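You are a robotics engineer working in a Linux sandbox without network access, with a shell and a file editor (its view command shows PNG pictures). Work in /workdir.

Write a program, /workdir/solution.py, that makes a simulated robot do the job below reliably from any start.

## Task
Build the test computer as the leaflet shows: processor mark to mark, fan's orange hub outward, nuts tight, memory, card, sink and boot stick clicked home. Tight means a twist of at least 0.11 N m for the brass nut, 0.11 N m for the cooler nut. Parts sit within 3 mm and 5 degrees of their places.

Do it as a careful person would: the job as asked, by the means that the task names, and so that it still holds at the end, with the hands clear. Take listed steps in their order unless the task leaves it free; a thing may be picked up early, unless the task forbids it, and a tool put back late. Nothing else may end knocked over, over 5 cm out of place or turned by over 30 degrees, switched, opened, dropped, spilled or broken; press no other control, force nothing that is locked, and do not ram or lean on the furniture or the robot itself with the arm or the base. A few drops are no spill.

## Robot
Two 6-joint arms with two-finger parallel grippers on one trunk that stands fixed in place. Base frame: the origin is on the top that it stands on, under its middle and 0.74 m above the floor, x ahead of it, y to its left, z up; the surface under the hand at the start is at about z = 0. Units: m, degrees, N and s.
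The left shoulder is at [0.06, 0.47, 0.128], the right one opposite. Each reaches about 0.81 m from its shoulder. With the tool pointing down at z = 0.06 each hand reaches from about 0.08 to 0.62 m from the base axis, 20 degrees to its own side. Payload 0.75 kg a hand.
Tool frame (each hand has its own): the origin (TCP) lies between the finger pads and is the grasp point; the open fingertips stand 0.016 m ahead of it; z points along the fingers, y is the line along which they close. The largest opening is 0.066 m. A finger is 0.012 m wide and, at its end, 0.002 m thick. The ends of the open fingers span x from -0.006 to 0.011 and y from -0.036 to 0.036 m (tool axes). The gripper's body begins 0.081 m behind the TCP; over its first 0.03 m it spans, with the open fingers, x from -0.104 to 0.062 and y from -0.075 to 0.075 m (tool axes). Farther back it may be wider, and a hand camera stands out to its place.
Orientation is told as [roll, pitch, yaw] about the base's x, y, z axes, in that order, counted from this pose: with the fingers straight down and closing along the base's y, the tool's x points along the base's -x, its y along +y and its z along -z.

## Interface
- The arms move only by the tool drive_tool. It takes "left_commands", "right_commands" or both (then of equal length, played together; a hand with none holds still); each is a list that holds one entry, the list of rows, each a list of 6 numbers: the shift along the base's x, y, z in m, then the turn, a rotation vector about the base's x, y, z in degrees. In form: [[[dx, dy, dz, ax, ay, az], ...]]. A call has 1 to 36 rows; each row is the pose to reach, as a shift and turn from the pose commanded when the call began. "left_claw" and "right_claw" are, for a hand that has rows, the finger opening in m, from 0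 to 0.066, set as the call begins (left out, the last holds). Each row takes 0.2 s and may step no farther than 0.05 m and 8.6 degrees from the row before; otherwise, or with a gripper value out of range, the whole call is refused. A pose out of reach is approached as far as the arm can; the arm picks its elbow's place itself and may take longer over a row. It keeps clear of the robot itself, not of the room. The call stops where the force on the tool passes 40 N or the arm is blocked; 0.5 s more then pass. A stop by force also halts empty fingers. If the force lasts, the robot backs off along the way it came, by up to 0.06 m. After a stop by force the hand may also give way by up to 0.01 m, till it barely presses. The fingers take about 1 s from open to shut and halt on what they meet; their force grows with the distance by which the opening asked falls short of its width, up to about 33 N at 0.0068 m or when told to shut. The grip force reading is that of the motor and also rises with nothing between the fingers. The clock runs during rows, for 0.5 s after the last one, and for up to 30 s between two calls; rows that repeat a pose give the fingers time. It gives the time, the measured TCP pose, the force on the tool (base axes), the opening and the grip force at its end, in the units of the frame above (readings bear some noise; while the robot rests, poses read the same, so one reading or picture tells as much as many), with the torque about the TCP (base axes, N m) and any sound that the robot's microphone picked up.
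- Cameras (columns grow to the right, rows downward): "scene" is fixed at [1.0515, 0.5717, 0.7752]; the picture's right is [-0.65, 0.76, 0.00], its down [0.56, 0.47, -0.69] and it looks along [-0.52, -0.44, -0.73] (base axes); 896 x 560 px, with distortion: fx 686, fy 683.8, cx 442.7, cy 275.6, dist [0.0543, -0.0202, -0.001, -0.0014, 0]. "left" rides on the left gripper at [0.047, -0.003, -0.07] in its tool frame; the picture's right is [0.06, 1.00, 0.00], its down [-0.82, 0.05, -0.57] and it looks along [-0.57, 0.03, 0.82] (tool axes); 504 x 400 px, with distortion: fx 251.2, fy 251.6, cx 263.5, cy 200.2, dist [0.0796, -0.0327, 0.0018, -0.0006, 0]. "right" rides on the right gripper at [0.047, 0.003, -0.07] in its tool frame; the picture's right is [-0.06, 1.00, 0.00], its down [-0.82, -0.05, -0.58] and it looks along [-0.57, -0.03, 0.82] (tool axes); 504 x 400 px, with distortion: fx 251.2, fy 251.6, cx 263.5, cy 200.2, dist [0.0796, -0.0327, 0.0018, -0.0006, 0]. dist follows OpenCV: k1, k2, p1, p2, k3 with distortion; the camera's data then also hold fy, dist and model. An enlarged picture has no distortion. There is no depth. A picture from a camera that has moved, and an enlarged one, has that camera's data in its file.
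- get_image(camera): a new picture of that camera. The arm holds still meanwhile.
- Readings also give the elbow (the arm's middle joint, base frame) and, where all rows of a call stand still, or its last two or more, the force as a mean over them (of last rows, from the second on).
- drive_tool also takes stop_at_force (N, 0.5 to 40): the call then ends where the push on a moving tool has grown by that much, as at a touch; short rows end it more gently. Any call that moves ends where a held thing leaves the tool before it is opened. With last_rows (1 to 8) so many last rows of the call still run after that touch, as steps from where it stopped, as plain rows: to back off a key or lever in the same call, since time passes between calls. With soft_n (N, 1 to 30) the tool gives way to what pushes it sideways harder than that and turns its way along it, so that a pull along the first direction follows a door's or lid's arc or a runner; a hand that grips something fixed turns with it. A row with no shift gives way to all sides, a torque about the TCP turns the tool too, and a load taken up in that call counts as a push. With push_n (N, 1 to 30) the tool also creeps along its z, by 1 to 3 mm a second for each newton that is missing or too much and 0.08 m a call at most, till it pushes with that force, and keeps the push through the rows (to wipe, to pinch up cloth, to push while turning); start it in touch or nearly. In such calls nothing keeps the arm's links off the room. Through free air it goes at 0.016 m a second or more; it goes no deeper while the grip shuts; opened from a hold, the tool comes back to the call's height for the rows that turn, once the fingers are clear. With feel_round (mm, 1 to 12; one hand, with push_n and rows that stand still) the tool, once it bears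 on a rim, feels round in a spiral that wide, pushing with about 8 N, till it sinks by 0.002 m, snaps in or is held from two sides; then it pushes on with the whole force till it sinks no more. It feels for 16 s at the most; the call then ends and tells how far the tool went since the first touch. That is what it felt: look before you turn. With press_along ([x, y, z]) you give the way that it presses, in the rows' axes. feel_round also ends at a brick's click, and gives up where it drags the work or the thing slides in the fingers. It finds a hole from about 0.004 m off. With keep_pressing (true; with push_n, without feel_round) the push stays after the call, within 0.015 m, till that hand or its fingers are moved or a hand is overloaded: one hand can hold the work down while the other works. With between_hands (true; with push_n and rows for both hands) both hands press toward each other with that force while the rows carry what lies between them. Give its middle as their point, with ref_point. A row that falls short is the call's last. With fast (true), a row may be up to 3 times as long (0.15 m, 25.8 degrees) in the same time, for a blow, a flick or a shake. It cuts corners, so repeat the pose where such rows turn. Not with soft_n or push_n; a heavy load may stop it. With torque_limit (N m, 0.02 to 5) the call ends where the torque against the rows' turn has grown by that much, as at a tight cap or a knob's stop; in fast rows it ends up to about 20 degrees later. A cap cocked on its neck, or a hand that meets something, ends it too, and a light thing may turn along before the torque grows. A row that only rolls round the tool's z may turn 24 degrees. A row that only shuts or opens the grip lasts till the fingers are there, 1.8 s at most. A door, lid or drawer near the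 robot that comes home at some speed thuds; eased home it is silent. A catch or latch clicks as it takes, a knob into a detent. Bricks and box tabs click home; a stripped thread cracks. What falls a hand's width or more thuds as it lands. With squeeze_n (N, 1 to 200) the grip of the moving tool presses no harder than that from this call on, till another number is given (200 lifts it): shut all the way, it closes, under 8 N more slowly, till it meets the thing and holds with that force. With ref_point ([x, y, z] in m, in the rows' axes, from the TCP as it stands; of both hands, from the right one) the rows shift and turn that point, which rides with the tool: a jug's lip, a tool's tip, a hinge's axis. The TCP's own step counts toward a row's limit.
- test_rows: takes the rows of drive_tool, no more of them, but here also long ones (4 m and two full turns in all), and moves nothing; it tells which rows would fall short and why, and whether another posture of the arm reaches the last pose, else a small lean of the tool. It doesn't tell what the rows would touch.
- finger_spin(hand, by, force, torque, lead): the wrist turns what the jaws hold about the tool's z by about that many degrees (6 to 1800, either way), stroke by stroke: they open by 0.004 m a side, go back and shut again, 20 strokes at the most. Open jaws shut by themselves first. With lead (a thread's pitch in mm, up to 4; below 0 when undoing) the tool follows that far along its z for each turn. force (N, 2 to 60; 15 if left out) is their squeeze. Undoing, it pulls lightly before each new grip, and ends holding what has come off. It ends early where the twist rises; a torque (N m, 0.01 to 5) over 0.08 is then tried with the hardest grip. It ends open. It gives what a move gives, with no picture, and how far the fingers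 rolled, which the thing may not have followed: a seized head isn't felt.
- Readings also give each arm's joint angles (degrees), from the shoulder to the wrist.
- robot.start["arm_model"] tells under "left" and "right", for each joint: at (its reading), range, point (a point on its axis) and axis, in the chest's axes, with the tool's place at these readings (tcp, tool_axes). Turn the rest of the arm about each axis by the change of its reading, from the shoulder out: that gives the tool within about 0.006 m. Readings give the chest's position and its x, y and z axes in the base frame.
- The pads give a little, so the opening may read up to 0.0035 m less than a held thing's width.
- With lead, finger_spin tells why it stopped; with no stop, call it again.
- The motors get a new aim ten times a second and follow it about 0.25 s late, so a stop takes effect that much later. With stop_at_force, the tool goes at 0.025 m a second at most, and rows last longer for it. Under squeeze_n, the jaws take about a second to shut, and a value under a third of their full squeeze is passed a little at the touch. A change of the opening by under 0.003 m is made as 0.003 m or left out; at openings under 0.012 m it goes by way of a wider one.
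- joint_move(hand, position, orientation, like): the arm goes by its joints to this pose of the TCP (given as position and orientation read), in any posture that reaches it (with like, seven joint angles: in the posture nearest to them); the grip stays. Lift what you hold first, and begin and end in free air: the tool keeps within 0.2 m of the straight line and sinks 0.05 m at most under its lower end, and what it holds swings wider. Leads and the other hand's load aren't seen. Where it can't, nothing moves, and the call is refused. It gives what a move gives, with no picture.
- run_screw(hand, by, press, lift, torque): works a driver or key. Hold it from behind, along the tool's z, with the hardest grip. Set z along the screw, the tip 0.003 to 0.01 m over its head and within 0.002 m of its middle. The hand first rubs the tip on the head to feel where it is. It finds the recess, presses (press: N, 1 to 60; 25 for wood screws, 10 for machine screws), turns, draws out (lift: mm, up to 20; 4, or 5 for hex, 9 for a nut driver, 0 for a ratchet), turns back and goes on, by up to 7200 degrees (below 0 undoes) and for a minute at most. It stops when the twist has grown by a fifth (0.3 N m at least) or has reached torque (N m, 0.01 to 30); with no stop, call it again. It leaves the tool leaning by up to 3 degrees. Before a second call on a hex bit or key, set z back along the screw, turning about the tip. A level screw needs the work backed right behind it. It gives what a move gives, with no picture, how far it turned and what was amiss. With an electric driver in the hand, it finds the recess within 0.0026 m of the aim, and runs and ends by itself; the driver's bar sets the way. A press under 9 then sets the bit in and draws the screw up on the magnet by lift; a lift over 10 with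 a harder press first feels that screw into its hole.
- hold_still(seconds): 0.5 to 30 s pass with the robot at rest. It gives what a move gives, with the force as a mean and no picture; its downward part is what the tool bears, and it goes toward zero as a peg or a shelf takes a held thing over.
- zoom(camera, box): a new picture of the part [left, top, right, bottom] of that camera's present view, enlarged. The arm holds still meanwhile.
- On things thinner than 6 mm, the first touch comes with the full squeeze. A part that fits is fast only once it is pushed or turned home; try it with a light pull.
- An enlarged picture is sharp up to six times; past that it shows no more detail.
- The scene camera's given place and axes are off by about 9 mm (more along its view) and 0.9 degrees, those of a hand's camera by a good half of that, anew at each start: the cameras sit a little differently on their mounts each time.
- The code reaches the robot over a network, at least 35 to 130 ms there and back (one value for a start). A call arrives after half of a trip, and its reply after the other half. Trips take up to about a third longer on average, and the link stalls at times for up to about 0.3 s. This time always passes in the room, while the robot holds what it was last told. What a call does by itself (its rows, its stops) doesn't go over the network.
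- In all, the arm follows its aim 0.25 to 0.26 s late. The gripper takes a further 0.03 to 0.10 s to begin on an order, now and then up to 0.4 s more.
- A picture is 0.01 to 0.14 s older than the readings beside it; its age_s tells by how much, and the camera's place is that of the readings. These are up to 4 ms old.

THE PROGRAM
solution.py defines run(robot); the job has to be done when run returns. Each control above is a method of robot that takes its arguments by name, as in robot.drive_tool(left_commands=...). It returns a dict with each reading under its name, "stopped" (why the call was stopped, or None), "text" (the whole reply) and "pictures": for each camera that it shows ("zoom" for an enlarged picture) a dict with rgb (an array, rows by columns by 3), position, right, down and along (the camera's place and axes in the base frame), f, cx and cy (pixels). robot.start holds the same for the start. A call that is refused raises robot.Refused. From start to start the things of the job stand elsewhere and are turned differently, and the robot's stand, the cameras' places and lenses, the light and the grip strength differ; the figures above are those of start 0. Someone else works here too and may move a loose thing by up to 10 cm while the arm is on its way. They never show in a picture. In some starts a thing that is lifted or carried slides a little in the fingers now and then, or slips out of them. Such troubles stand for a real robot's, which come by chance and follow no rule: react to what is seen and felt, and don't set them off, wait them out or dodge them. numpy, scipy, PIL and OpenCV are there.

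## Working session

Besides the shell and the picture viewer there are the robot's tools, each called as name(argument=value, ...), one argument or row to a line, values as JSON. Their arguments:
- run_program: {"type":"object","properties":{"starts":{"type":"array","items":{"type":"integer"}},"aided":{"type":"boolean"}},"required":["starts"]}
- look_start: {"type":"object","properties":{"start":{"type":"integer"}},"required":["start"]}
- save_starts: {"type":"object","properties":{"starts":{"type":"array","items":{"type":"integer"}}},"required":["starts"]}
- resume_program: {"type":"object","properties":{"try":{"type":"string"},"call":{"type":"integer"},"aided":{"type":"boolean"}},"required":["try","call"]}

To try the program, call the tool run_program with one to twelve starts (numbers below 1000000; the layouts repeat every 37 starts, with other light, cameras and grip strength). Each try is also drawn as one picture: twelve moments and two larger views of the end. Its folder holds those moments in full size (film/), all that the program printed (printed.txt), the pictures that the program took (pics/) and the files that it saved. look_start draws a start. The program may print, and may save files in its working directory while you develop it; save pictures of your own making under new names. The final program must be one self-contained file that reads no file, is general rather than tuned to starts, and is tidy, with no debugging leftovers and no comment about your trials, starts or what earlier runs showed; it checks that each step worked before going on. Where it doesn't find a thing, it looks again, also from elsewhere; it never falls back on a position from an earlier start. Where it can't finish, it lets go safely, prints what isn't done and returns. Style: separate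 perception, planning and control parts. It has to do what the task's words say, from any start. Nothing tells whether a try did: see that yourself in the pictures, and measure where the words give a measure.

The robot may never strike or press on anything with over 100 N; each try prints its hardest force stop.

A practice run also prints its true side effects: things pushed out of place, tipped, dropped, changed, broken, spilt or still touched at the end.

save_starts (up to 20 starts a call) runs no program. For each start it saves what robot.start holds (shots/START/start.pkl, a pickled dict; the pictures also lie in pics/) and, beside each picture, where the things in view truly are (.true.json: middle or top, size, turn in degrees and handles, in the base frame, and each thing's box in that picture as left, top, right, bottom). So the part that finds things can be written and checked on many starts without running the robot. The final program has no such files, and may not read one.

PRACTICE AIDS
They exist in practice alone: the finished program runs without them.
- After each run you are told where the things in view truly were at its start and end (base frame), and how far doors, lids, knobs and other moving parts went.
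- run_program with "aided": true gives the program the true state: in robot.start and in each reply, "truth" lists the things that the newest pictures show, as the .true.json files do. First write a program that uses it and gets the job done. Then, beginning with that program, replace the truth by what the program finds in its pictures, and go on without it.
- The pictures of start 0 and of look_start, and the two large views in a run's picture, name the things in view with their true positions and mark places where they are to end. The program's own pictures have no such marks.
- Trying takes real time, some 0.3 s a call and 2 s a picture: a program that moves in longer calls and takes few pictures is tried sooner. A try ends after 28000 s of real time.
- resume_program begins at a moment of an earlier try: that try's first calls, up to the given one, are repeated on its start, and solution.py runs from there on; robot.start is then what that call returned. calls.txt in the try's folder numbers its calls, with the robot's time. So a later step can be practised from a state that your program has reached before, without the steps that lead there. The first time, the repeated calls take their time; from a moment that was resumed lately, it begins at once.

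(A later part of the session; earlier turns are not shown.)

```bash
cd /workdir; cat src/i_skills.py
```

```text
# ======================================================================================
# Control: finding, taking, passing, setting in, pressing and screwing
# ======================================================================================

GRIPPED = spread((0.7, 0.4, 0.7), (1.2, 2.0, 1.2))
SLIPPED = spread((0.4, 0.1, 0.4), (0.3, 1.0, 0.3))
SLID = spread((4, 0.3, 4), (1, 7, 1))
SWUNG = spread((10, 0.3, 10), (1, 22, 1))
LET_GO = spread(0.8, 1.2)
SEATED = spread((0.4, 0.4, 0.15), (0.15, 0.15, 0.4))
THREAD_PITCH = 0.7 * MM
TIGHT_TWIST, MOST_FREE_TWIST = 0.08, 0.14
SWAY = 2.4 * MM
SLANT = 3 * DEG
BENCH_HALVES = [box((-300, 215), ys, (0, 60), None).corners * MM for ys in ((150, 540), (-520, -150), (-180, 180))]
LOOKOUTS = np.array([(x, y, 0) for x in (-230, -90, 40, 150) for y in range(-480, 481, 160) if x > -200 or abs(y) > 300]) * MM


class Missing(Trouble):
    """A part isn't where it was thought to be."""


def weights_for(kind, seat, height=1.0):
    """How much the shifts and turns of a part matter as it is set in."""
    half = (kind.shape.high - kind.shape.low) / 2
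    tilts = np.maximum(0.5 * half[1::-1], 0.036 + 0.6 * kind.mouth * MM)
    spin = 0.008 if len(kind.alike) > 4 else np.clip(half[:2].max(), 0.022, 0.075)
    return np.r_[1, 1, height, tilts, spin + 0.6 * np.linalg.norm(seat.heel)]


def foot_offsets(part, seat):
    """How far the corners of a part's foot are from their places in a seat."""
    corners = part.shape.corners
    foot = np.array([part.kind.middle] if len(part.kind.alike) > 4 else corners[corners[:, 2] < part.kind.middle[2]])
    return carry(part.pose, foot) - carry(seat.pose, foot)


def clearance(part, seat):
    """How high a part stands above its seat, at the highest corner of its foot."""
    return foot_offsets(part, seat)[:, 2].max()


def heel_of(part):
    """A memory stick that is held near one end goes in with that end first, since a touch on the other would swing it."""
    along = carry(inverse(part.local), PAD)[0]
    return X * np.sign(along) * part.shape.high[0] * (part.kind is MEMORY and abs(along) > 0.022)


def lean_of(part, seat):
    """How far the top of a memory stick stands to one side of its slot, if that is far enough to matter."""
    across = seat.pose[:3, 1]
    lean = (carry(part.pose, Z * part.shape.high[2]) - seat.pose[:3, 3]) @ across
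    return across * lean * (part.kind is MEMORY and abs(lean) > SWAY)


class Skills:
    def __init__(self, robot, world, eyes):
        self.world, self.eyes, self.estimate = world, eyes, world.estimate
        self.hands = {arm: Hand(robot, world, arm) for arm in world.arms.values()}

    @property
    def clock(self):
        return max(hand.reply["t"] for hand in self.hands.values())

    def rest(self, arm):
        if np.linalg.norm(arm.tool.pose[:3, 3] - rest_pose(arm)[:3, 3]) > 0.03:
            self.hands[arm].travel(rest_pose(arm))

    def use(self, arm):
        """An arm's hand, once the other arm has made room."""
        self.rest(self.world.other(arm))
        return self.hands[arm]

    def withdraw(self):
        """Lift the hands off whatever they were at."""
        for hand in self.hands.values():
            with suppress(Trouble):
                if hand.tool[2, 3] < 0.17:
                    hand.slide(raised(0.02)(hand.tool))
                hand.get_clear(0, 12 * MM)

    def holds(self, part):
        arm = self.world.holder(part)
        return arm is not None and self.hands[arm].held_width is not None

    def look_at(self, point, distance, bearing=None, arms=None):
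        """Bring a free hand's camera to bear on a point. Tells the hand's name, or None if none gets there."""
        free = [arm for arm in arms or self.hands if self.hands[arm].held_width is None]
        for arm in sorted(free, key=lambda arm: np.linalg.norm(arm.shoulder.pose[:3, 3] - point)):
            tool = lookout(self.world, arm, point, distance, bearing)
            if tool is not None:
                self.use(arm).travel(tool, WIDEST)
                return arm.name
        return None

    def views(self, near, reach):
        """Views of the bench within reach of a point: first the scene camera's, then the hands', the nearest first."""
        def nearest(points):
            return sorted(points, key=lambda point: np.linalg.norm(np.reshape(point, (-1, 3)).mean(axis=0) - near))

        for arm in self.hands:
            self.rest(arm)
        local = reach < 0.3
        for corners in [near + reach * box((-1, 1), (-1, 1), (0, 0.3), None).corners] if local else nearest(BENCH_HALVES):
            yield "scene", self.eyes.view("scene", corners)
        around = [near + 0.06 * way for way in (0 * X, X, -X, Y, -Y)]
        for point in around if local else nearest(LOOKOUTS):
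            camera = self.look_at(point, 0.27)
            if camera:
                yield camera, self.eyes.view(camera)

    def examine(self, part):
        """Look at a part from several sides to learn just how it lies. Tells whether it is really there."""
        sights = [self.eyes.sight_of("scene", part)]
        for side in (1, -1):
            camera = self.look_at(part.middle, 0.14 + 1.2 * part.kind.size, unit(0.2 * X + 0.5 * side * Y - Z))
            if camera:
                sights.insert(0, self.eyes.sight_of(camera, part))
        return self.eyes.locate(part, sights)

    def search(self, part, rounds):
        """Find a part in rounds of (reach from its last place, whether it may have fallen), and others on the way."""
        near, last, ruled_out = part.middle * [1, 1, 0], part.pose, []
        for reach, fallen in rounds:
            for camera, view in self.views(near, reach):
                self.eyes.measure(view, self.world.table, self.eyes.fixtures(), effort=2)
                sought = [part] if fallen else [each for each in self.world.unknown if each.kind.stands or each is part]
                self.eyes.spot(camera, view, sought, near, reach, fallen, ruled_out)
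                if part.known and (not fallen or self.examine(part)):
                    return
                if part.known:
                    ruled_out.append(part.middle)
                    part.known, part.local = False, last
        raise Missing(f"the {part.name} isn't found")

    def orient(self, part):
        """Settle by its colours which way round a part lies whose outline doesn't tell."""
        if self.eyes.tell_apart("scene", part):
            return
        slant = 0.8 if part.shape.high[2] > 0.05 else 0.1
        for side, distance in ((1, 0.19), (-1, 0.19), (1, 0.25), (-1, 0.25)):
            camera = self.look_at(part.middle, distance, unit(side * slant * part.pose[:3, 1] - 0.6 * Z))
            if camera and self.eyes.tell_apart(camera, part):
                return
        print(f"It isn't clear which way round the {part.name} lies.")

    def in_hand(self, part, doubt):
        """A covariance given at the pads and in the tool's axes, as one of a held part's errors."""
        tool = inverse(part.local)
        return restated(doubt, tool[:3, :3], carry(tool, PAD))

    def tool_for(self, part, place):
        return place @ inverse(part.local)

    def grip(self, hand, part, stance):
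        """Shut the fingers on a part. They centre it and square it."""
        before, opening = hand.arm.opening, hand.shut()
        note("grip", part.name, opening / MM, stance.width / MM, hand.reply[hand.name + "_grip_force"])
        if not max(stance.width - 4 * MM, MM) < opening < stance.width + (1.2 if part.kind.screws else 4) * MM:
            hand.open(before)
            hand.slide(backed(hand.tool, 0.03) if self.world.holder(part) else raised(0.03)(hand.tool))
            raise Missing(f"the fingers missed the {part.name}")
        off = inverse(hand.tool) @ part.pose @ stance.grasp
        step = np.r_[carry(off, PAD) - PAD, rotvec(off)] * [1, 0, 1, 0, 1, 0]
        self.estimate.attach(part, hand.arm.tool, motion(step, PAD) @ inverse(stance.grasp), spread(0, 0))
        self.estimate.loosen(part, self.in_hand(part, GRIPPED))
        hand.load, hand.held_width, part.moved = part.kind.weight, min(opening, stance.width), True

    def check_held(self, hand, part):
        """See how a part sits in the hand, even if it has slid or swung. One that the fingers hide counts as unmoved."""
        before = part.local
        for camera, slack, effort in ((hand.name, SLIPPED, 2), (hand.name, SLID, 3), ("scene", SLID, 3),
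                                      (hand.name, SWUNG, 8), ("scene", SWUNG, 8)):
            if slack is SWUNG:
                hand.shut()
            if self.eyes.inspect(camera, part, None, self.in_hand(part, slack), effort=effort, least=0.45 + 0.007 * effort)[1]:
                if gap(PAD[None], [(part.shape, part.local)], 0.01) < 6 * MM or part.kind is CONTACT_FRAME:
                    if self.has_slid(part, inverse(before), 3):
                        raise Trouble(f"the {part.name} has swung in the hand")
                    return
                self.estimate.attach(part, part.parent, before, spread(0, 0))
                self.estimate.loosen(part, self.in_hand(part, GRIPPED))
        note("UNSEEN in hand", part.name)

    def has_slid(self, part, grasp, leniency=1):
        """Whether a part sits in the hand so far from a grasp that what was planned for it no longer holds."""
        move, turn = difference(grasp @ shift(PAD), inverse(part.local) @ shift(PAD))
        return max(np.linalg.norm(move) / (3.5 * MM), np.linalg.norm(turn) / (7 * DEG)) > leniency

    def straddle(self, hand, part, stance, opening):
        """Bring the open fingers round a part from above. Tips that are to end close over the ground feel for it."""
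        grasp, top = inverse(part.pose) @ stance.tool, carry(part.pose, part.shape.corners)[:, 2].max()
        rise = min(max(top - carry(stance.tool, PAD)[2], 0), 0.025) + 8 * MM
        hand.travel(raised(rise + 13 * MM)(stance.tool), opening)
        for attempt in range(3):
            if not any(self.eyes.confirm(camera, part) for camera in (hand.name, "scene")):
                raise Missing(f"the {part.name} isn't where it was")
            target = part.pose @ grasp
            tips = carry(target, np.r_[TIP + Y * opening / 2, TIP - Y * opening / 2])
            grounded = gap(tips - 1.7 * MM * Z, self.world.bodies([part]), MM) < 0
            hand.settle(raised(rise)(target), 1.2 * MM, weights=EVEN * [1, 1, 0.4, 1, 1, 1])
            hand.nudge(raised(MM * (1 + grounded))(target), wary=True)
            if hand.miss(target)[2] > -5.5 * MM:
                hand.settle(raised(MM * grounded)(target), 0.6 * MM, carry(target, PAD), tries=3, wary=True)
                if grounded:
                    hand.nudge(raised(-MM)(target), push=-1.5 * Z)
                note("at grasp", grounded, hand.miss(target)[:3] / MM, hand.force)
                if hand.miss(target)[2] > -(2.2 + 0.5 * attempt) * MM:
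                    return
            note("BLOCKED", hand.miss(target)[:3] / MM, hand.force)
            hand.nudge(raised(rise + 10 * MM)(target))
        raise Missing(f"the fingers don't get round the {part.name}")

    def take(self, part, stance):
        hand = self.use(stance.arm)
        stance.arm.tried.append(stance.tool)
        self.straddle(hand, part, stance, roomy_opening(self.world, part, stance))
        part.haunts.append(part.pose)
        perched = part.kind.screws and self.world.table.shape.top_near(part.middle[:2]) > (TRAY_FLOOR + 2) * MM
        self.grip(hand, part, stance)
        if perched:
            self.tug(hand, part)
        hand.slide(raised(0.03)(hand.tool))
        self.check_held(hand, part)
        note("taken", hand.force, hand.arm.opening / MM, dd(inverse(stance.grasp), part.local))

    def tug(self, hand, part):
        """Try with a light pull whether a gripped part comes off the tray's wall on which it sits."""
        start, target = hand.tool, raised(7 * MM)(hand.tool)
        hand.slide(target, free=False)
        note("tug", hand.miss(target)[:3] / MM, hand.force)
        if hand.miss(target)[2] > 5 * MM and hand.force[2] < -7:
            hand.nudge(start, wary=True)
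            self.let_go(hand, part, self.world.table, hand.held_width)
            raise Trouble(f"the {part.name} is wedged fast on the tray")

    def shove(self, part, stance, move, press=0.0):
        """Slide a part with the shut fingertips, which may press on its top, in short steps and only while it gives way."""
        hand = self.use(stance.arm)
        stance.arm.tried.append(stance.tool)
        hand.travel(raised(0.025)(stance.tool), 0)
        hand.settle(stance.tool, MM, tries=3, wary=True)
        for share in np.linspace(0, 1, int(np.linalg.norm(move) / (5 * MM)) + 2)[1:]:
            target = shift(share * move) @ stance.tool
            hand.nudge(raised(-0.2 * MM * press)(target), push=unit(move) - press * Z)
            note("shove", hand.miss(target)[:3] / MM, hand.force)
            if np.linalg.norm(hand.miss(target)[:3]) > 5 * MM:
                break
        hand.ease()
        hand.slide(shift(0.04 * Z - STAND_OFF * unit(move)) @ hand.tool)
        self.estimate.attach(part, self.world.table, shift(share * move - STAND_OFF * unit(move)) @ part.pose, ASTRAY)
        part.haunts.append(part.pose)
        if not self.examine(part):
            raise Missing(f"the {part.name} isn't where it was slid to")

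    def slip_under(self, hand, part, tool):
        """Bring the lower of the open fingers down before a slab's edge, and slide it on until it meets the edge."""
        hand.travel(stood_off(part.pose @ tool, 0.03), WIDEST)
        if not any(self.eyes.confirm(camera, part) for camera in (hand.name, "scene")):
            raise Missing(f"the {part.name} isn't where it was")
        target = part.pose @ tool
        ahead = unit(target[:3, 2] * [1, 1, 0])
        for distance in (0.014, 0):
            left = hand.settle(stood_off(target, distance), 0.8 * MM, tries=2, wary=True)
            note("before edge", hand.miss(stood_off(target, distance))[:3] / MM, hand.force)
            if left > 3.5 * MM:
                hand.slide(backed(hand.tool, 0.02))
                raise Missing(f"the finger doesn't get under the {part.name}")
        for _ in range(2):
            hand.nudge(shift(2 * MM * ahead - 0.5 * MM * Z) @ target, push=-Z)
            note("under", hand.miss(target)[:3] / MM, hand.force)
            if hand.miss(target)[:3] @ ahead < 0:
                break

    def raise_flat(self, part):
        """Take up a part that lies on its broad side, turning it about its far edge."""
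        swing = (plan_rearing if part.kind is CARD else plan_scoop)(self.world, part)
        note("SWING", swing.arm.name, swing.cost, dd(at(), swing.before), dd(at(), swing.after), swing.tools[0][:3, 2], swing.tools[-1][:3, 2])
        hand, start = self.use(swing.arm), inverse(swing.before) @ swing.tools[0]
        swing.arm.tried.append(swing.tools[0])
        if part.kind is CARD:
< truncated lines 282-341 >
...)
        focus = carry(part.pose, np.array(part.kind.focus) * MM + seat.heel)
        hand.nudge(target, focus, weights_for(part.kind, seat), unit(aside) * sideways - Z * force)
        note("lower", height / MM, force, aside[:2] / MM, sideways, dd(seat.pose, part.pose), hand.force)
        return self.offset(part, seat)

    def hover(self, hand, part, seat, height, aside=np.zeros(3), tolerance=0.5 * MM):
        place = shift(aside + Z * height) @ seat.pose
        focus = carry(place, np.array(part.kind.focus) * MM + seat.heel)
        return hand.settle(self.tool_for(part, place), tolerance, focus, weights_for(part.kind, seat, 0.3), 3)

    def part_with(self, hand, part, opening):
        """Open the fingers and lift them clear of a part."""
        hand.open(opening)
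        above = carry(part.pose, part.shape.corners)[:, 2].max() - carry(hand.tool, TIP)[:, 2].min()
        hand.slide(raised(np.clip(above + 0.012, 0.028, 0.05))(hand.tool))

    def let_go(self, hand, part, base, width):
        stance = Stance(hand.arm, inverse(part.local), width, part.pose, 0)
        self.estimate.attach(part, base, inverse(base.pose) @ part.pose, LET_GO)
        self.part_with(hand, part, roomy_opening(self.world, part, stance))

    def set_down(self, part, stance, base, height=14 * MM):
        """Leave a held part on something for a while."""
        hand, seat = self.use(stance.arm), Seat(base, inverse(base.pose) @ stance.place)
        hand.travel(self.tool_for(part, raised(height)(seat.pose)))
        self.sight(hand, part, seat, 1)
        self.hover(hand, part, seat, height - 11 * MM, tolerance=MM)
        part.haunts.append(seat.pose)
        for _ in range(3):
            if self.lower(hand, part, seat, -0.5 * MM, 1.5)[2] < 1.5 * MM:
                break
        self.let_go(hand, part, base, stance.width)
        if seat.local[2, 2] > 0.99:
            self.estimate.attach(part, base, upright(part.local, seat.local), LET_GO)

    def park(self, part, stance):
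        world = self.world
        base = world.board if world.board.parent is world.frame else world.frame
        self.set_down(part, stance, world.table if abs(stance.place[1, 3]) > TRAY_Y[0] * MM else base)

    def put_aside(self, part, shunned=None):
        """Put a held part back into its holder, or lay it on the bare table."""
        self.set_down(part, plan_aside(self.world, part, shunned), self.world.table, 0.035)

    def rub(self, hand, part, seat, reach, slack):
        """Press a part lightly on its seat and push it this way and that. Tells whether it gets into the seat's mouth:
        if it sinks, rests low, or is held from all sides."""
        mouth, snug = part.kind.mouth * MM, part.kind.snug * MM
        offset, spots = self.offset(part, seat), []
        first = offset[2]
        for turn in (0, 180, 90, 270, 45, 225, 135, 315):
            way = rot(Z * turn * DEG) @ seat.pose[:3, 0]
            for sideways in (1.0, 2.5):
                offset = self.lower(hand, part, seat, offset[2] - 1.5 * MM, 3, reach * way, sideways)
                depth = (mouth - offset[2] + slack) / (mouth - snug)
                if np.linalg.norm(offset[:2]) > 4 * MM:
                    return False
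                if offset[2] < mouth - 3.5 * MM or depth > 0.3 and first - offset[2] > 0.6 * (mouth - snug):
                    return np.linalg.norm(offset[:2]) < 2.8 * MM
                if depth > 0.58 or offset @ way > 0.7 * reach:
                    break
            spots.append(offset[:2])
            if len(spots) >= 4 and depth > (0.35 if np.ptp(spots[-4:], axis=0).max() < 0.9 * reach else 0.58):
                return True
        return False

    def enter(self, hand, part, seat):
        """Feel a held part into the mouth of its seat, with a fresh look before each new try."""
        mouth = part.kind.mouth * MM
        for attempt in range(5):
            if attempt:
                hand.nudge(self.tool_for(part, raised(mouth + 4 * MM)(seat.pose)))
                self.estimate.loosen(self.world.frame, 16 * JOSTLED)
                self.sight(hand, part, seat, slack=SLID if attempt % 2 == 0 else 4 * SLIPPED)
            self.hover(hand, part, seat, mouth + 2 * MM)
            note("enter", attempt)
            offset = self.lower(hand, part, seat, max(mouth - 5 * MM, -MM), 2)
            if offset[2] < mouth - 3.5 * MM and np.linalg.norm(offset[:2]) < 2.5 * MM:
                return
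            if self.rub(hand, part, seat, (1.3 + 0.35 * attempt) * MM, 0.2 * attempt * MM):
                return
        raise Trouble(f"the {part.name} doesn't go into its place")

    def lay_in(self, hand, part, seat):
        """Draw a stick whose heel is in its slot against the slot's end, line it up and lower its other end.
        Tells whether it lies in the slot."""
        back = 1.2 * MM * seat.heelward
        self.lower(hand, part, seat.slanted(SLANT), 0.5 * MM, 1, back, 2)
        self.sight(hand, part, seat, slack=4 * SLIPPED)
        for _ in range(3):
            offset = self.lower(hand, part, seat.slanted(0.7 * SLANT), 0.5 * MM, 1, back, 1.5)
            if offset @ seat.heelward > -0.3 * MM and abs(difference(seat.pose, part.pose)[1][2]) < 0.2 * DEG:
                break
        for share in (0.2, -0.2):
            self.lower(hand, part, seat.slanted(share * SLANT), 0, 2, back, 1.5)
        self.sight(hand, part, seat, slack=4 * SLIPPED)
        return np.linalg.norm(self.offset(part, seat) * [0.7, 1, 1]) < 2.8 * MM

    def push_in(self, hand, part, seat, slack):
        """Take a part from the mouth of its seat on down, and home if it is one that clicks. Tells whether it got down."""
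        kind = part.kind
        bottom = max(kind.let_go, kind.snug) * MM
        for force in (2, 3, 5):
            if self.offset(part, seat)[2] > bottom + 4 * MM:
                self.lower(hand, part, seat, bottom + 2 * MM, force)
        for force in (0,) if kind.let_go else (4, 6):
            if self.lower(hand, part, seat, bottom - 0.5 * MM, force)[2] < bottom + MM:
                break
        height = self.offset(part, seat)[2]
        if kind.clicks:
            if self.push_home(hand, part.pose[:3, 3]):
                return True
            hand.ease()
            self.sight(hand, part, seat, slack=SLID)
            height = clearance(part, seat) + max(np.linalg.norm(self.offset(part, seat)[:2]) - 2 * MM, 0)
        return height < bottom + slack + 0.5 * kind.let_go * MM

    def approach(self, hand, part, seat):
        """Bring a held part close over its seat, and see how the two stand to each other."""
        mouth, aside = part.kind.mouth * MM, seat.pose[:3, :3] @ part.kind.aside * MM
        for _ in range(3):
            hand.travel(self.tool_for(part, shift(aside + Z * (mouth + 14 * MM)) @ seat.pose))
            if self.sight(hand, part, seat):
                self.hover(hand, part, seat, mouth + 4 * MM, aside / 3, MM)
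                self.sight(hand, part, seat)
                return
            self.eyes.find_frame()
        raise Trouble(f"the place for the {part.name} isn't seen")

    def set_in(self, part, seat, stance):
        """Put a held part into its seat and let go of it. Tells whether it clicked."""
        hand, kind = self.use(stance.arm), part.kind
        stance.arm.tried.append(stance.tool)
        self.approach(hand, part, seat)
        part.haunts.append(raised(kind.snug * MM)(seat.pose))
        hand.heard, seat = "", replace(seat, heel=heel_of(part))
        for slack in (1.2 * MM, 1.9 * MM, 2.6 * MM):
            self.enter(hand, part, seat.slanted(SLANT, MM))
            if self.lay_in(hand, part, seat) if seat.heel.any() else self.push_in(hand, part, seat, slack):
                clicked = kind.clicks and hand.heard_click
                self.let_go(hand, part, seat.base, stance.width)
                return clicked
            note("STUCK", dd(seat.pose, part.pose))
            hand.nudge(self.tool_for(part, raised((kind.mouth + 4) * MM)(seat.pose)))
            self.sight(hand, part, seat, slack=SLID)
        raise Trouble(f"the {part.name} sticks in its place")

    def review(self, camera, part, seat, height):
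        """Look how a part sits that has been let go, and tell whether it is in its seat, at a height above it."""
        expected = raised(height)(seat.local)
        self.estimate.attach(part, seat.base, expected, restated(spread(1.2, 1.8), np.eye(3), part.kind.middle))
        self.estimate.loosen(self.world.frame, JOSTLED)
        seen = [self.eyes.inspect(name, part, seat.base, effort=2)[1] for name in (camera, "scene")]
        if not any(seen) and not self.eyes.confirm(camera, part, ASTRAY):
            raise Missing(f"the {part.name} isn't seen in its place")
        most = min(0.65 * (part.kind.mouth * MM - height) + 0.3 * MM, 3.5 * MM)
        most += MM * (not part.kind.clicks and np.abs(foot_offsets(part, seat)[:, :2]).max() < 0.8 * MM)
        sits = np.linalg.norm(self.offset(part, seat)[:2]) < 2.8 * MM and clearance(part, seat) - height < most
        note("REVIEW", part.name, seen, sits, height / MM, clearance(part, seat) / MM, dd(seat.pose, part.pose))
        return sits

    def note_seated(self, part, seat, height=0.0):
        """From now on take a part to sit squarely in its seat, within the seat's play."""
        play = np.clip(part.local[:3, 3] - seat.local[:3, 3], -0.5 * MM, 0.5 * MM) * [1, 1, 0]
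        self.estimate.attach(part, seat.base, shift(play + Z * height) @ seat.local, SEATED)

    def push_home(self, hand, point, most=48, sway=np.inf):
        """Push straight down ever harder until a click is heard, or the hand sinks or sways because something gives way."""
        start = hand.tool
        for force in range(8, most + 1, 4):
            miss = hand.miss(start)
            if hand.heard_click or miss[2] > 7 * MM or np.linalg.norm(miss[:2]) > sway:
                break
            hand.nudge(raised(-miss[2] - MM)(start), point, push=-Z * force)
            note("push", force, dd(start, hand.tool), hand.force)
        return hand.heard_click

    def press(self, part, seat, stance, most):
        """Press on a part with the tips of the shut fingers, and draw it upright with them whenever it leans.
        Tells whether it clicked."""
        hand = self.use(stance.arm)
        hand.travel(raised(14 * MM)(stance.tool), 0)
        self.eyes.confirm(hand.name, part)
        target = part.pose @ stance.grasp
        hand.settle(raised(2.5 * MM)(target), 0.6 * MM)
        hand.heard = ""
        hand.nudge(raised(-MM)(target), push=-3 * Z)
        upright = shift(-lean_of(part, seat)) @ hand.tool
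        for sway in (SWAY, SWAY, 2 * SWAY) if part.kind is MEMORY else (np.inf,):
            for _ in range(5):
                miss = hand.miss(upright)[:3] * [1, 1, 0]
                if np.linalg.norm(miss) > 1.2 * MM:
                    hand.nudge(raised(-MM)(upright), push=unit(miss) - 5 * Z)
                    note("right up", hand.miss(upright)[:3] / MM, hand.force)
            if self.push_home(hand, carry(hand.tool, PAD), most, sway) or np.linalg.norm(hand.miss(upright)[:2]) < 1.2 * MM:
                break
        clicked = hand.heard_click
        hand.ease()
        hand.slide(raised(0.025)(hand.tool))
        return clicked

    def screw(self, nut, seat, stance, angle):
        """Run a nut down its stud stroke by stroke, and go on until the hardest grip slips on it.
        Tells by how much the twist has grown in the end."""
        hand, turned = self.use(stance.arm), inverse(seat.pose) @ stance.place
        first, feed = self.offset(nut, seat)[2], THREAD_PITCH * angle / (360 * DEG)
        last = max(3, int(np.ceil(200 * DEG / angle)))

        def place(height):
            self.estimate.attach(nut, seat.base, raised(max(height, 0))(seat.local @ turned), SEATED)

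        place(0)
        opening = roomy_opening(self.world, nut, replace(stance, place=nut.pose), self.arc(nut, stance, angle))
        opening = min(opening, opened(stance.width, 4 * MM))
        place(first)
        stance.arm.tried.append(stance.tool)
        self.straddle(hand, nut, replace(stance, place=nut.pose), opening)
        twists, grown, free = [], 0.0, hand.free_twist
        for height in np.arange(first - feed, -3.5 * THREAD_PITCH, -feed):
            place(height + feed)
            self.swivel(hand, raised(-0.7 * MM)(self.arc(nut, stance, angle)), 0, 1, 2 * (height < THREAD_PITCH))
            twists.append(hand.twist)
            if hand.arm.opening < stance.width - 4 * MM:
                break
            if first > 2 * THREAD_PITCH:
                free = min(np.median(twists[:max(int(0.7 * first / feed), 2)]), MOST_FREE_TWIST)
            note("stroke", height / MM, twists[-1], hand.force, hand.arm.opening / MM)
            grown = np.median(twists[-last:]) - free if height < -0.4 * THREAD_PITCH else 0.0
            place(height)
            if grown > TIGHT_TWIST:
                break
            self.swivel(hand, self.arc(nut, stance, angle)[::-1], opening, 2)
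            if len(twists) % (2 * last) == 0:
                self.eyes.confirm(hand.name, nut, SEATED)
                note("NUT", height / MM, dd(seat.pose, nut.pose))
        hand.free_twist = free
        self.part_with(hand, nut, opening)
        note("TWIST", grown, free, opening / MM, np.array(twists[-2 * last:]) - free)
        return grown

    def arc(self, nut, stance, angle):
        tools = [nut.pose @ pose(rot(-Z * turn)) @ stance.grasp for turn in np.linspace(0, angle, int(angle / (7 * DEG)) + 2)]
        return np.array(tools)

    def swivel(self, hand, tools, claw, before, after=0):
        """Set the fingers and go along an arc round a nut, the faster the less the hand leans."""
        stride = STRIDE * np.clip(2.6 - np.arccos(-tools[0, 2, 2]) / (22 * DEG), 1.25, 2.6)
        hand.follow(hand.arm.joints_for(tools)[0], claw, stride, stride, False, before, after)

    def drag_frame(self, stance, move):
        """Pull the frame over the table by one of its standoffs."""
        hand, frame = self.use(stance.arm), self.world.frame
        hand.travel(raised(0.025)(stance.tool), opened(stance.width, 2 * TAKING))
        self.eyes.measure(self.eyes.view(hand.name), frame, slack=JOSTLED)
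        target = frame.pose @ stance.grasp
        hand.settle(target, MM)
        hand.shut()
        start = hand.tool[:3, 3]
        hand.haul(shift(move) @ hand.tool)
        frame.local, frame.moved = shift((hand.tool[:3, 3] - start) * [1, 1, 0]) @ frame.local, True
        hand.open(opened(stance.width, 2 * TAKING))
        hand.slide(raised(0.04)(hand.tool))
        self.estimate.loosen(frame, restated(spread((2, 2, 0.05), (0.02, 0.02, 2)), np.eye(3), carry(stance.grasp, PAD)))
        for camera in ("scene", hand.name):
            self.eyes.measure(self.eyes.view(camera, carry(frame.pose, frame.shape.corners)), frame, effort=3)
        note("frame", dd(at(), frame.local))
```

```bash
cd /workdir; sed -i '386d' src/c_vision.py; cat lg; grep -n "" runs/027_start1042/log.txt | sed -n '/===== 4/,$p' | cut -c1-210 | head -70; grep -n "SINK" src/*.py
```

```text
#!/bin/bash
# lg RUN [pattern-from] [n]: filtered log
grep -v -E '#|crept|guess|haul|stroke |travel|stops so far|^.[0-9]+ [0-9]+. (lower|push|at grasp|sight) ' runs/$1/log.txt | sed -e 's/np.True_/T/g; s/np.False_/F/g; s/  */ /g' | cut -c1-170
329:[327 536] ===== 4 chipset sink
330:[327 536] ROUTE chipset sink [('l', 10, 8), ('l', 3, 8), ('l', 3, 38), ('l', 10, 38)] False
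331:[331 565]    #150 left trays: ok s=0.55 n=361 z=1.0 [-0.5  0.2  0.1] [-0.1  0.1  0.1]
332:[331 565]    #151 left chipset sink: ok s=0.90 n=601 z=1.0 [-0.4  0.1 -0. ] [-0.3 -0.   0.2]
333:[336 569] at grasp False [-0.87  1.57 -5.62] [10.62 -3.02  8.37]
334:[336 569] BLOCKED [-0.87  1.57 -5.62] [10.62 -3.02  8.37]
335:[338 570] crept 0.84
336:[338 570]    #152 left trays: ok s=0.59 n=352 z=1.1 [-0.2 -0.   0.1] [-0.1  0.1  0. ]
337:[338 570]    #153 left chipset sink: ok s=0.89 n=609 z=0.3 [ 0.  -0.   0.1] [-0.   0.1  0. ]
338:[344 576] at grasp False [-0.75  0.93 -5.45] [-0.27 -0.1  10.9 ]
339:[344 576] BLOCKED [-0.75  0.93 -5.45] [-0.27 -0.1  10.9 ]
340:[346 577]    #154 left trays: ok s=0.59 n=362 z=0.6 [-0.   0.2 -0.1] [-0.  0.  0.]
341:[346 577]    #155 left chipset sink: ok s=0.89 n=602 z=0.3 [-0.  0.  0.] [-0.   0.1  0. ]
342:[348 579] BLOCKED [-0.85  0.69 -5.58] [-5.48  1.11  6.02]
343:[349 580] TROUBLE Missing("the fingers don't get round the chipset sink") 
344:[352 582]    #156 scene frame: ok s=0.66 n=605 z=0.2 [-0.3  0.  -0.1] [-0. -0.  0.]
345:[354 587]    #157 scene trays: ok s=0.50 n=471 z=1.1 [-0.1  0.1  0.1] [ 0. -0.  0.]
346:[354 587] guess chipset sink [ 83. 300.  14.] 0.81 283 1.53 1.53
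347:[354 587] guess chipset sink [106. 301.  21.] 0.62 102 1.35 1.35
348:[354 587] guess chipset sink [ 89. 301.   3.] 0.85 298 1.39 1.39
349:[354 587] guess chipset sink [ 90. 302.  23.] 0.61 186 0.97 0.97
350:[354 587] guess chipset sink [103. 300.  22.] 0.6 185 1.07 1.07
351:[354 587] guess chipset sink [106. 298.  14.] 0.81 191 1.3 1.3
352:[354 587] guess chipset sink [ 89. 302.   5.] 0.87 294 1.12 1.12
353:[354 587] guess chipset sink [ 89. 300.  22.] 0.78 133 0.93 0.93
354:[354 587] guess chipset sink [ 90. 289.  21.] 0.6 133 1.09 1.09
355:[354 587] guess chipset sink [ 95. 316.  22.] 0.68 187 1.21 1.21
356:[354 587] guess chipset sink [ 90. 301.   4.] 0.84 305 1.15 1.15
357:[355 587]    #158 scene chipset sink: ok s=0.84 n=534 z=1.9 [ 1.2  0.4 -2.4] [-2.2  3.5  0. ]
358:[356 587]    #159 scene trays: NO s=0.30 n=533 z=1.3 [-0.   0.1  0.1] [ 0. -0.  0.]
359:[356 587]    #160 scene frame: ok s=0.93 n=292 z=0.6 [0.2 0.  0. ] [0. 0. 0.]
360:[358 599]    #161 left trays: ok s=0.64 n=373 z=2.2 [-1.   0.3 -0.3] [0.  0.3 0.2]
361:[358 599]    #162 left frame: NO s=0.00 n=0 z=0.0 [0. 0. 0.] [0. 0. 0.]
362:[360 604]    #163 left trays: ok s=0.64 n=450 z=1.7 [-1.1  0.5  0.2] [-0.  -0.   0.1]
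363:[360 604]    #164 left frame: NO s=0.00 n=0 z=0.0 [0. 0. 0.] [0. 0. 0.]
364:[360 604] TROUBLE NameError("name 'DEBUG' is not defined") Traceback (most recent call last):
365:  File "solution.py", line 3695, in carry_out
366:    self.skills.search(part, [NEARBY, ANYWHERE] if part.haunts else [STANDING, ANYWHERE])
367:    ~~~~~~~~~~~~~~~~~~^^^^^^^^^^^^^^^^^^^^^^^^^^^^^^^^^^^^^^^^^^^^^^^^^^^^^^^^^^^^^^^^^^^
368:  File "solution.py", line 2958, in search
369:    if part.known and (not fallen or self.examine(part)):
370:                                     ~~~~~~~~~~~~^^^^^^
371:  File "solution.py", line 2948, in examine
372:    return self.eyes.locate(part, sights)
373:           ~~~~~~~~~~~~~~~~^^^^^^^^^^^^^^
374:  File "solution.py", line 1727, in locate
375:    best = max((fit_in_all(sights, part.shape, place, doubt) for place in guesses),
376:               key=lambda found: found.merit + 0.03 * found.place[2, 2])
377:  File "solution.py", line 1727, in <genexpr>
378:    best = max((fit_in_all(sights, part.shape, place, doubt) for place in guesses),
379:                ~~~~~~~~~~^^^^^^^^^^^^^^^^^^^^^^^^^^^^^^^^^^
380:  File "solution.py", line 1018, in fit_in_all
381:    note("all", dd(at(), place), [(round(found.support, 2), found.count) for found in fits]) if DEBUG else None
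382:                                                                                                ^^^^^
383:NameError: name 'DEBUG' is not defined
384:
385:[362 610]    #165 scene frame: ok s=0.65 n=612 z=0.3 [-0.3 -0.1 -0.1] [ 0. -0. -0.]
386:[364 614]    #166 scene trays: ok s=0.52 n=477 z=0.8 [-0.1  0.   0. ] [-0. -0.  0.]
387:[364 614] guess chipset sink [ 82. 300.  14.] 0.83 272 1.38 1.38
388:[364 614] guess chipset sink [106. 298.  21.] 0.59 167 1.22 1.22
389:[364 614] guess chipset sink [ 89. 295.  22.] 0.55 268 1.15 1.15
390:[364 614] guess chipset sink [105. 298.  14.] 0.79 211 1.02 1.02
391:[364 614] guess chipset sink [ 89. 301.   3.] 0.85 301 1.36 1.36
392:[364 614] guess chipset sink [103. 297.  22.] 0.61 175 1.28 1.28
393:[364 614] guess chipset sink [ 85. 293.  22.] 0.59 182 1.29 1.29
394:[364 614] guess chipset sink [ 92. 300.   3.] 0.85 304 1.17 1.17
395:[364 614] guess chipset sink [ 89. 300.  21.] 0.79 108 0.61 0.61
396:[364 614] guess chipset sink [ 97. 289.  20.] 0.6 301 0.95 0.95
397:[364 614] guess chipset sink [ 89. 302.   5.] 0.85 319 1.13 1.13
398:[364 614] guess chipset sink [ 87. 302.   1.] 0.88 269 1.18 1.18
src/b_parts.py:143:SINK = Kind(sink(), [Pinch(X, 24, grid([0], (0, -9, 9), (9, 12))), Pinch(Y, 36, grid([0], [0], (9, 12)))],
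src/e_estimate.py:208:        self.sink = self._part("chipset sink", SINK)
```

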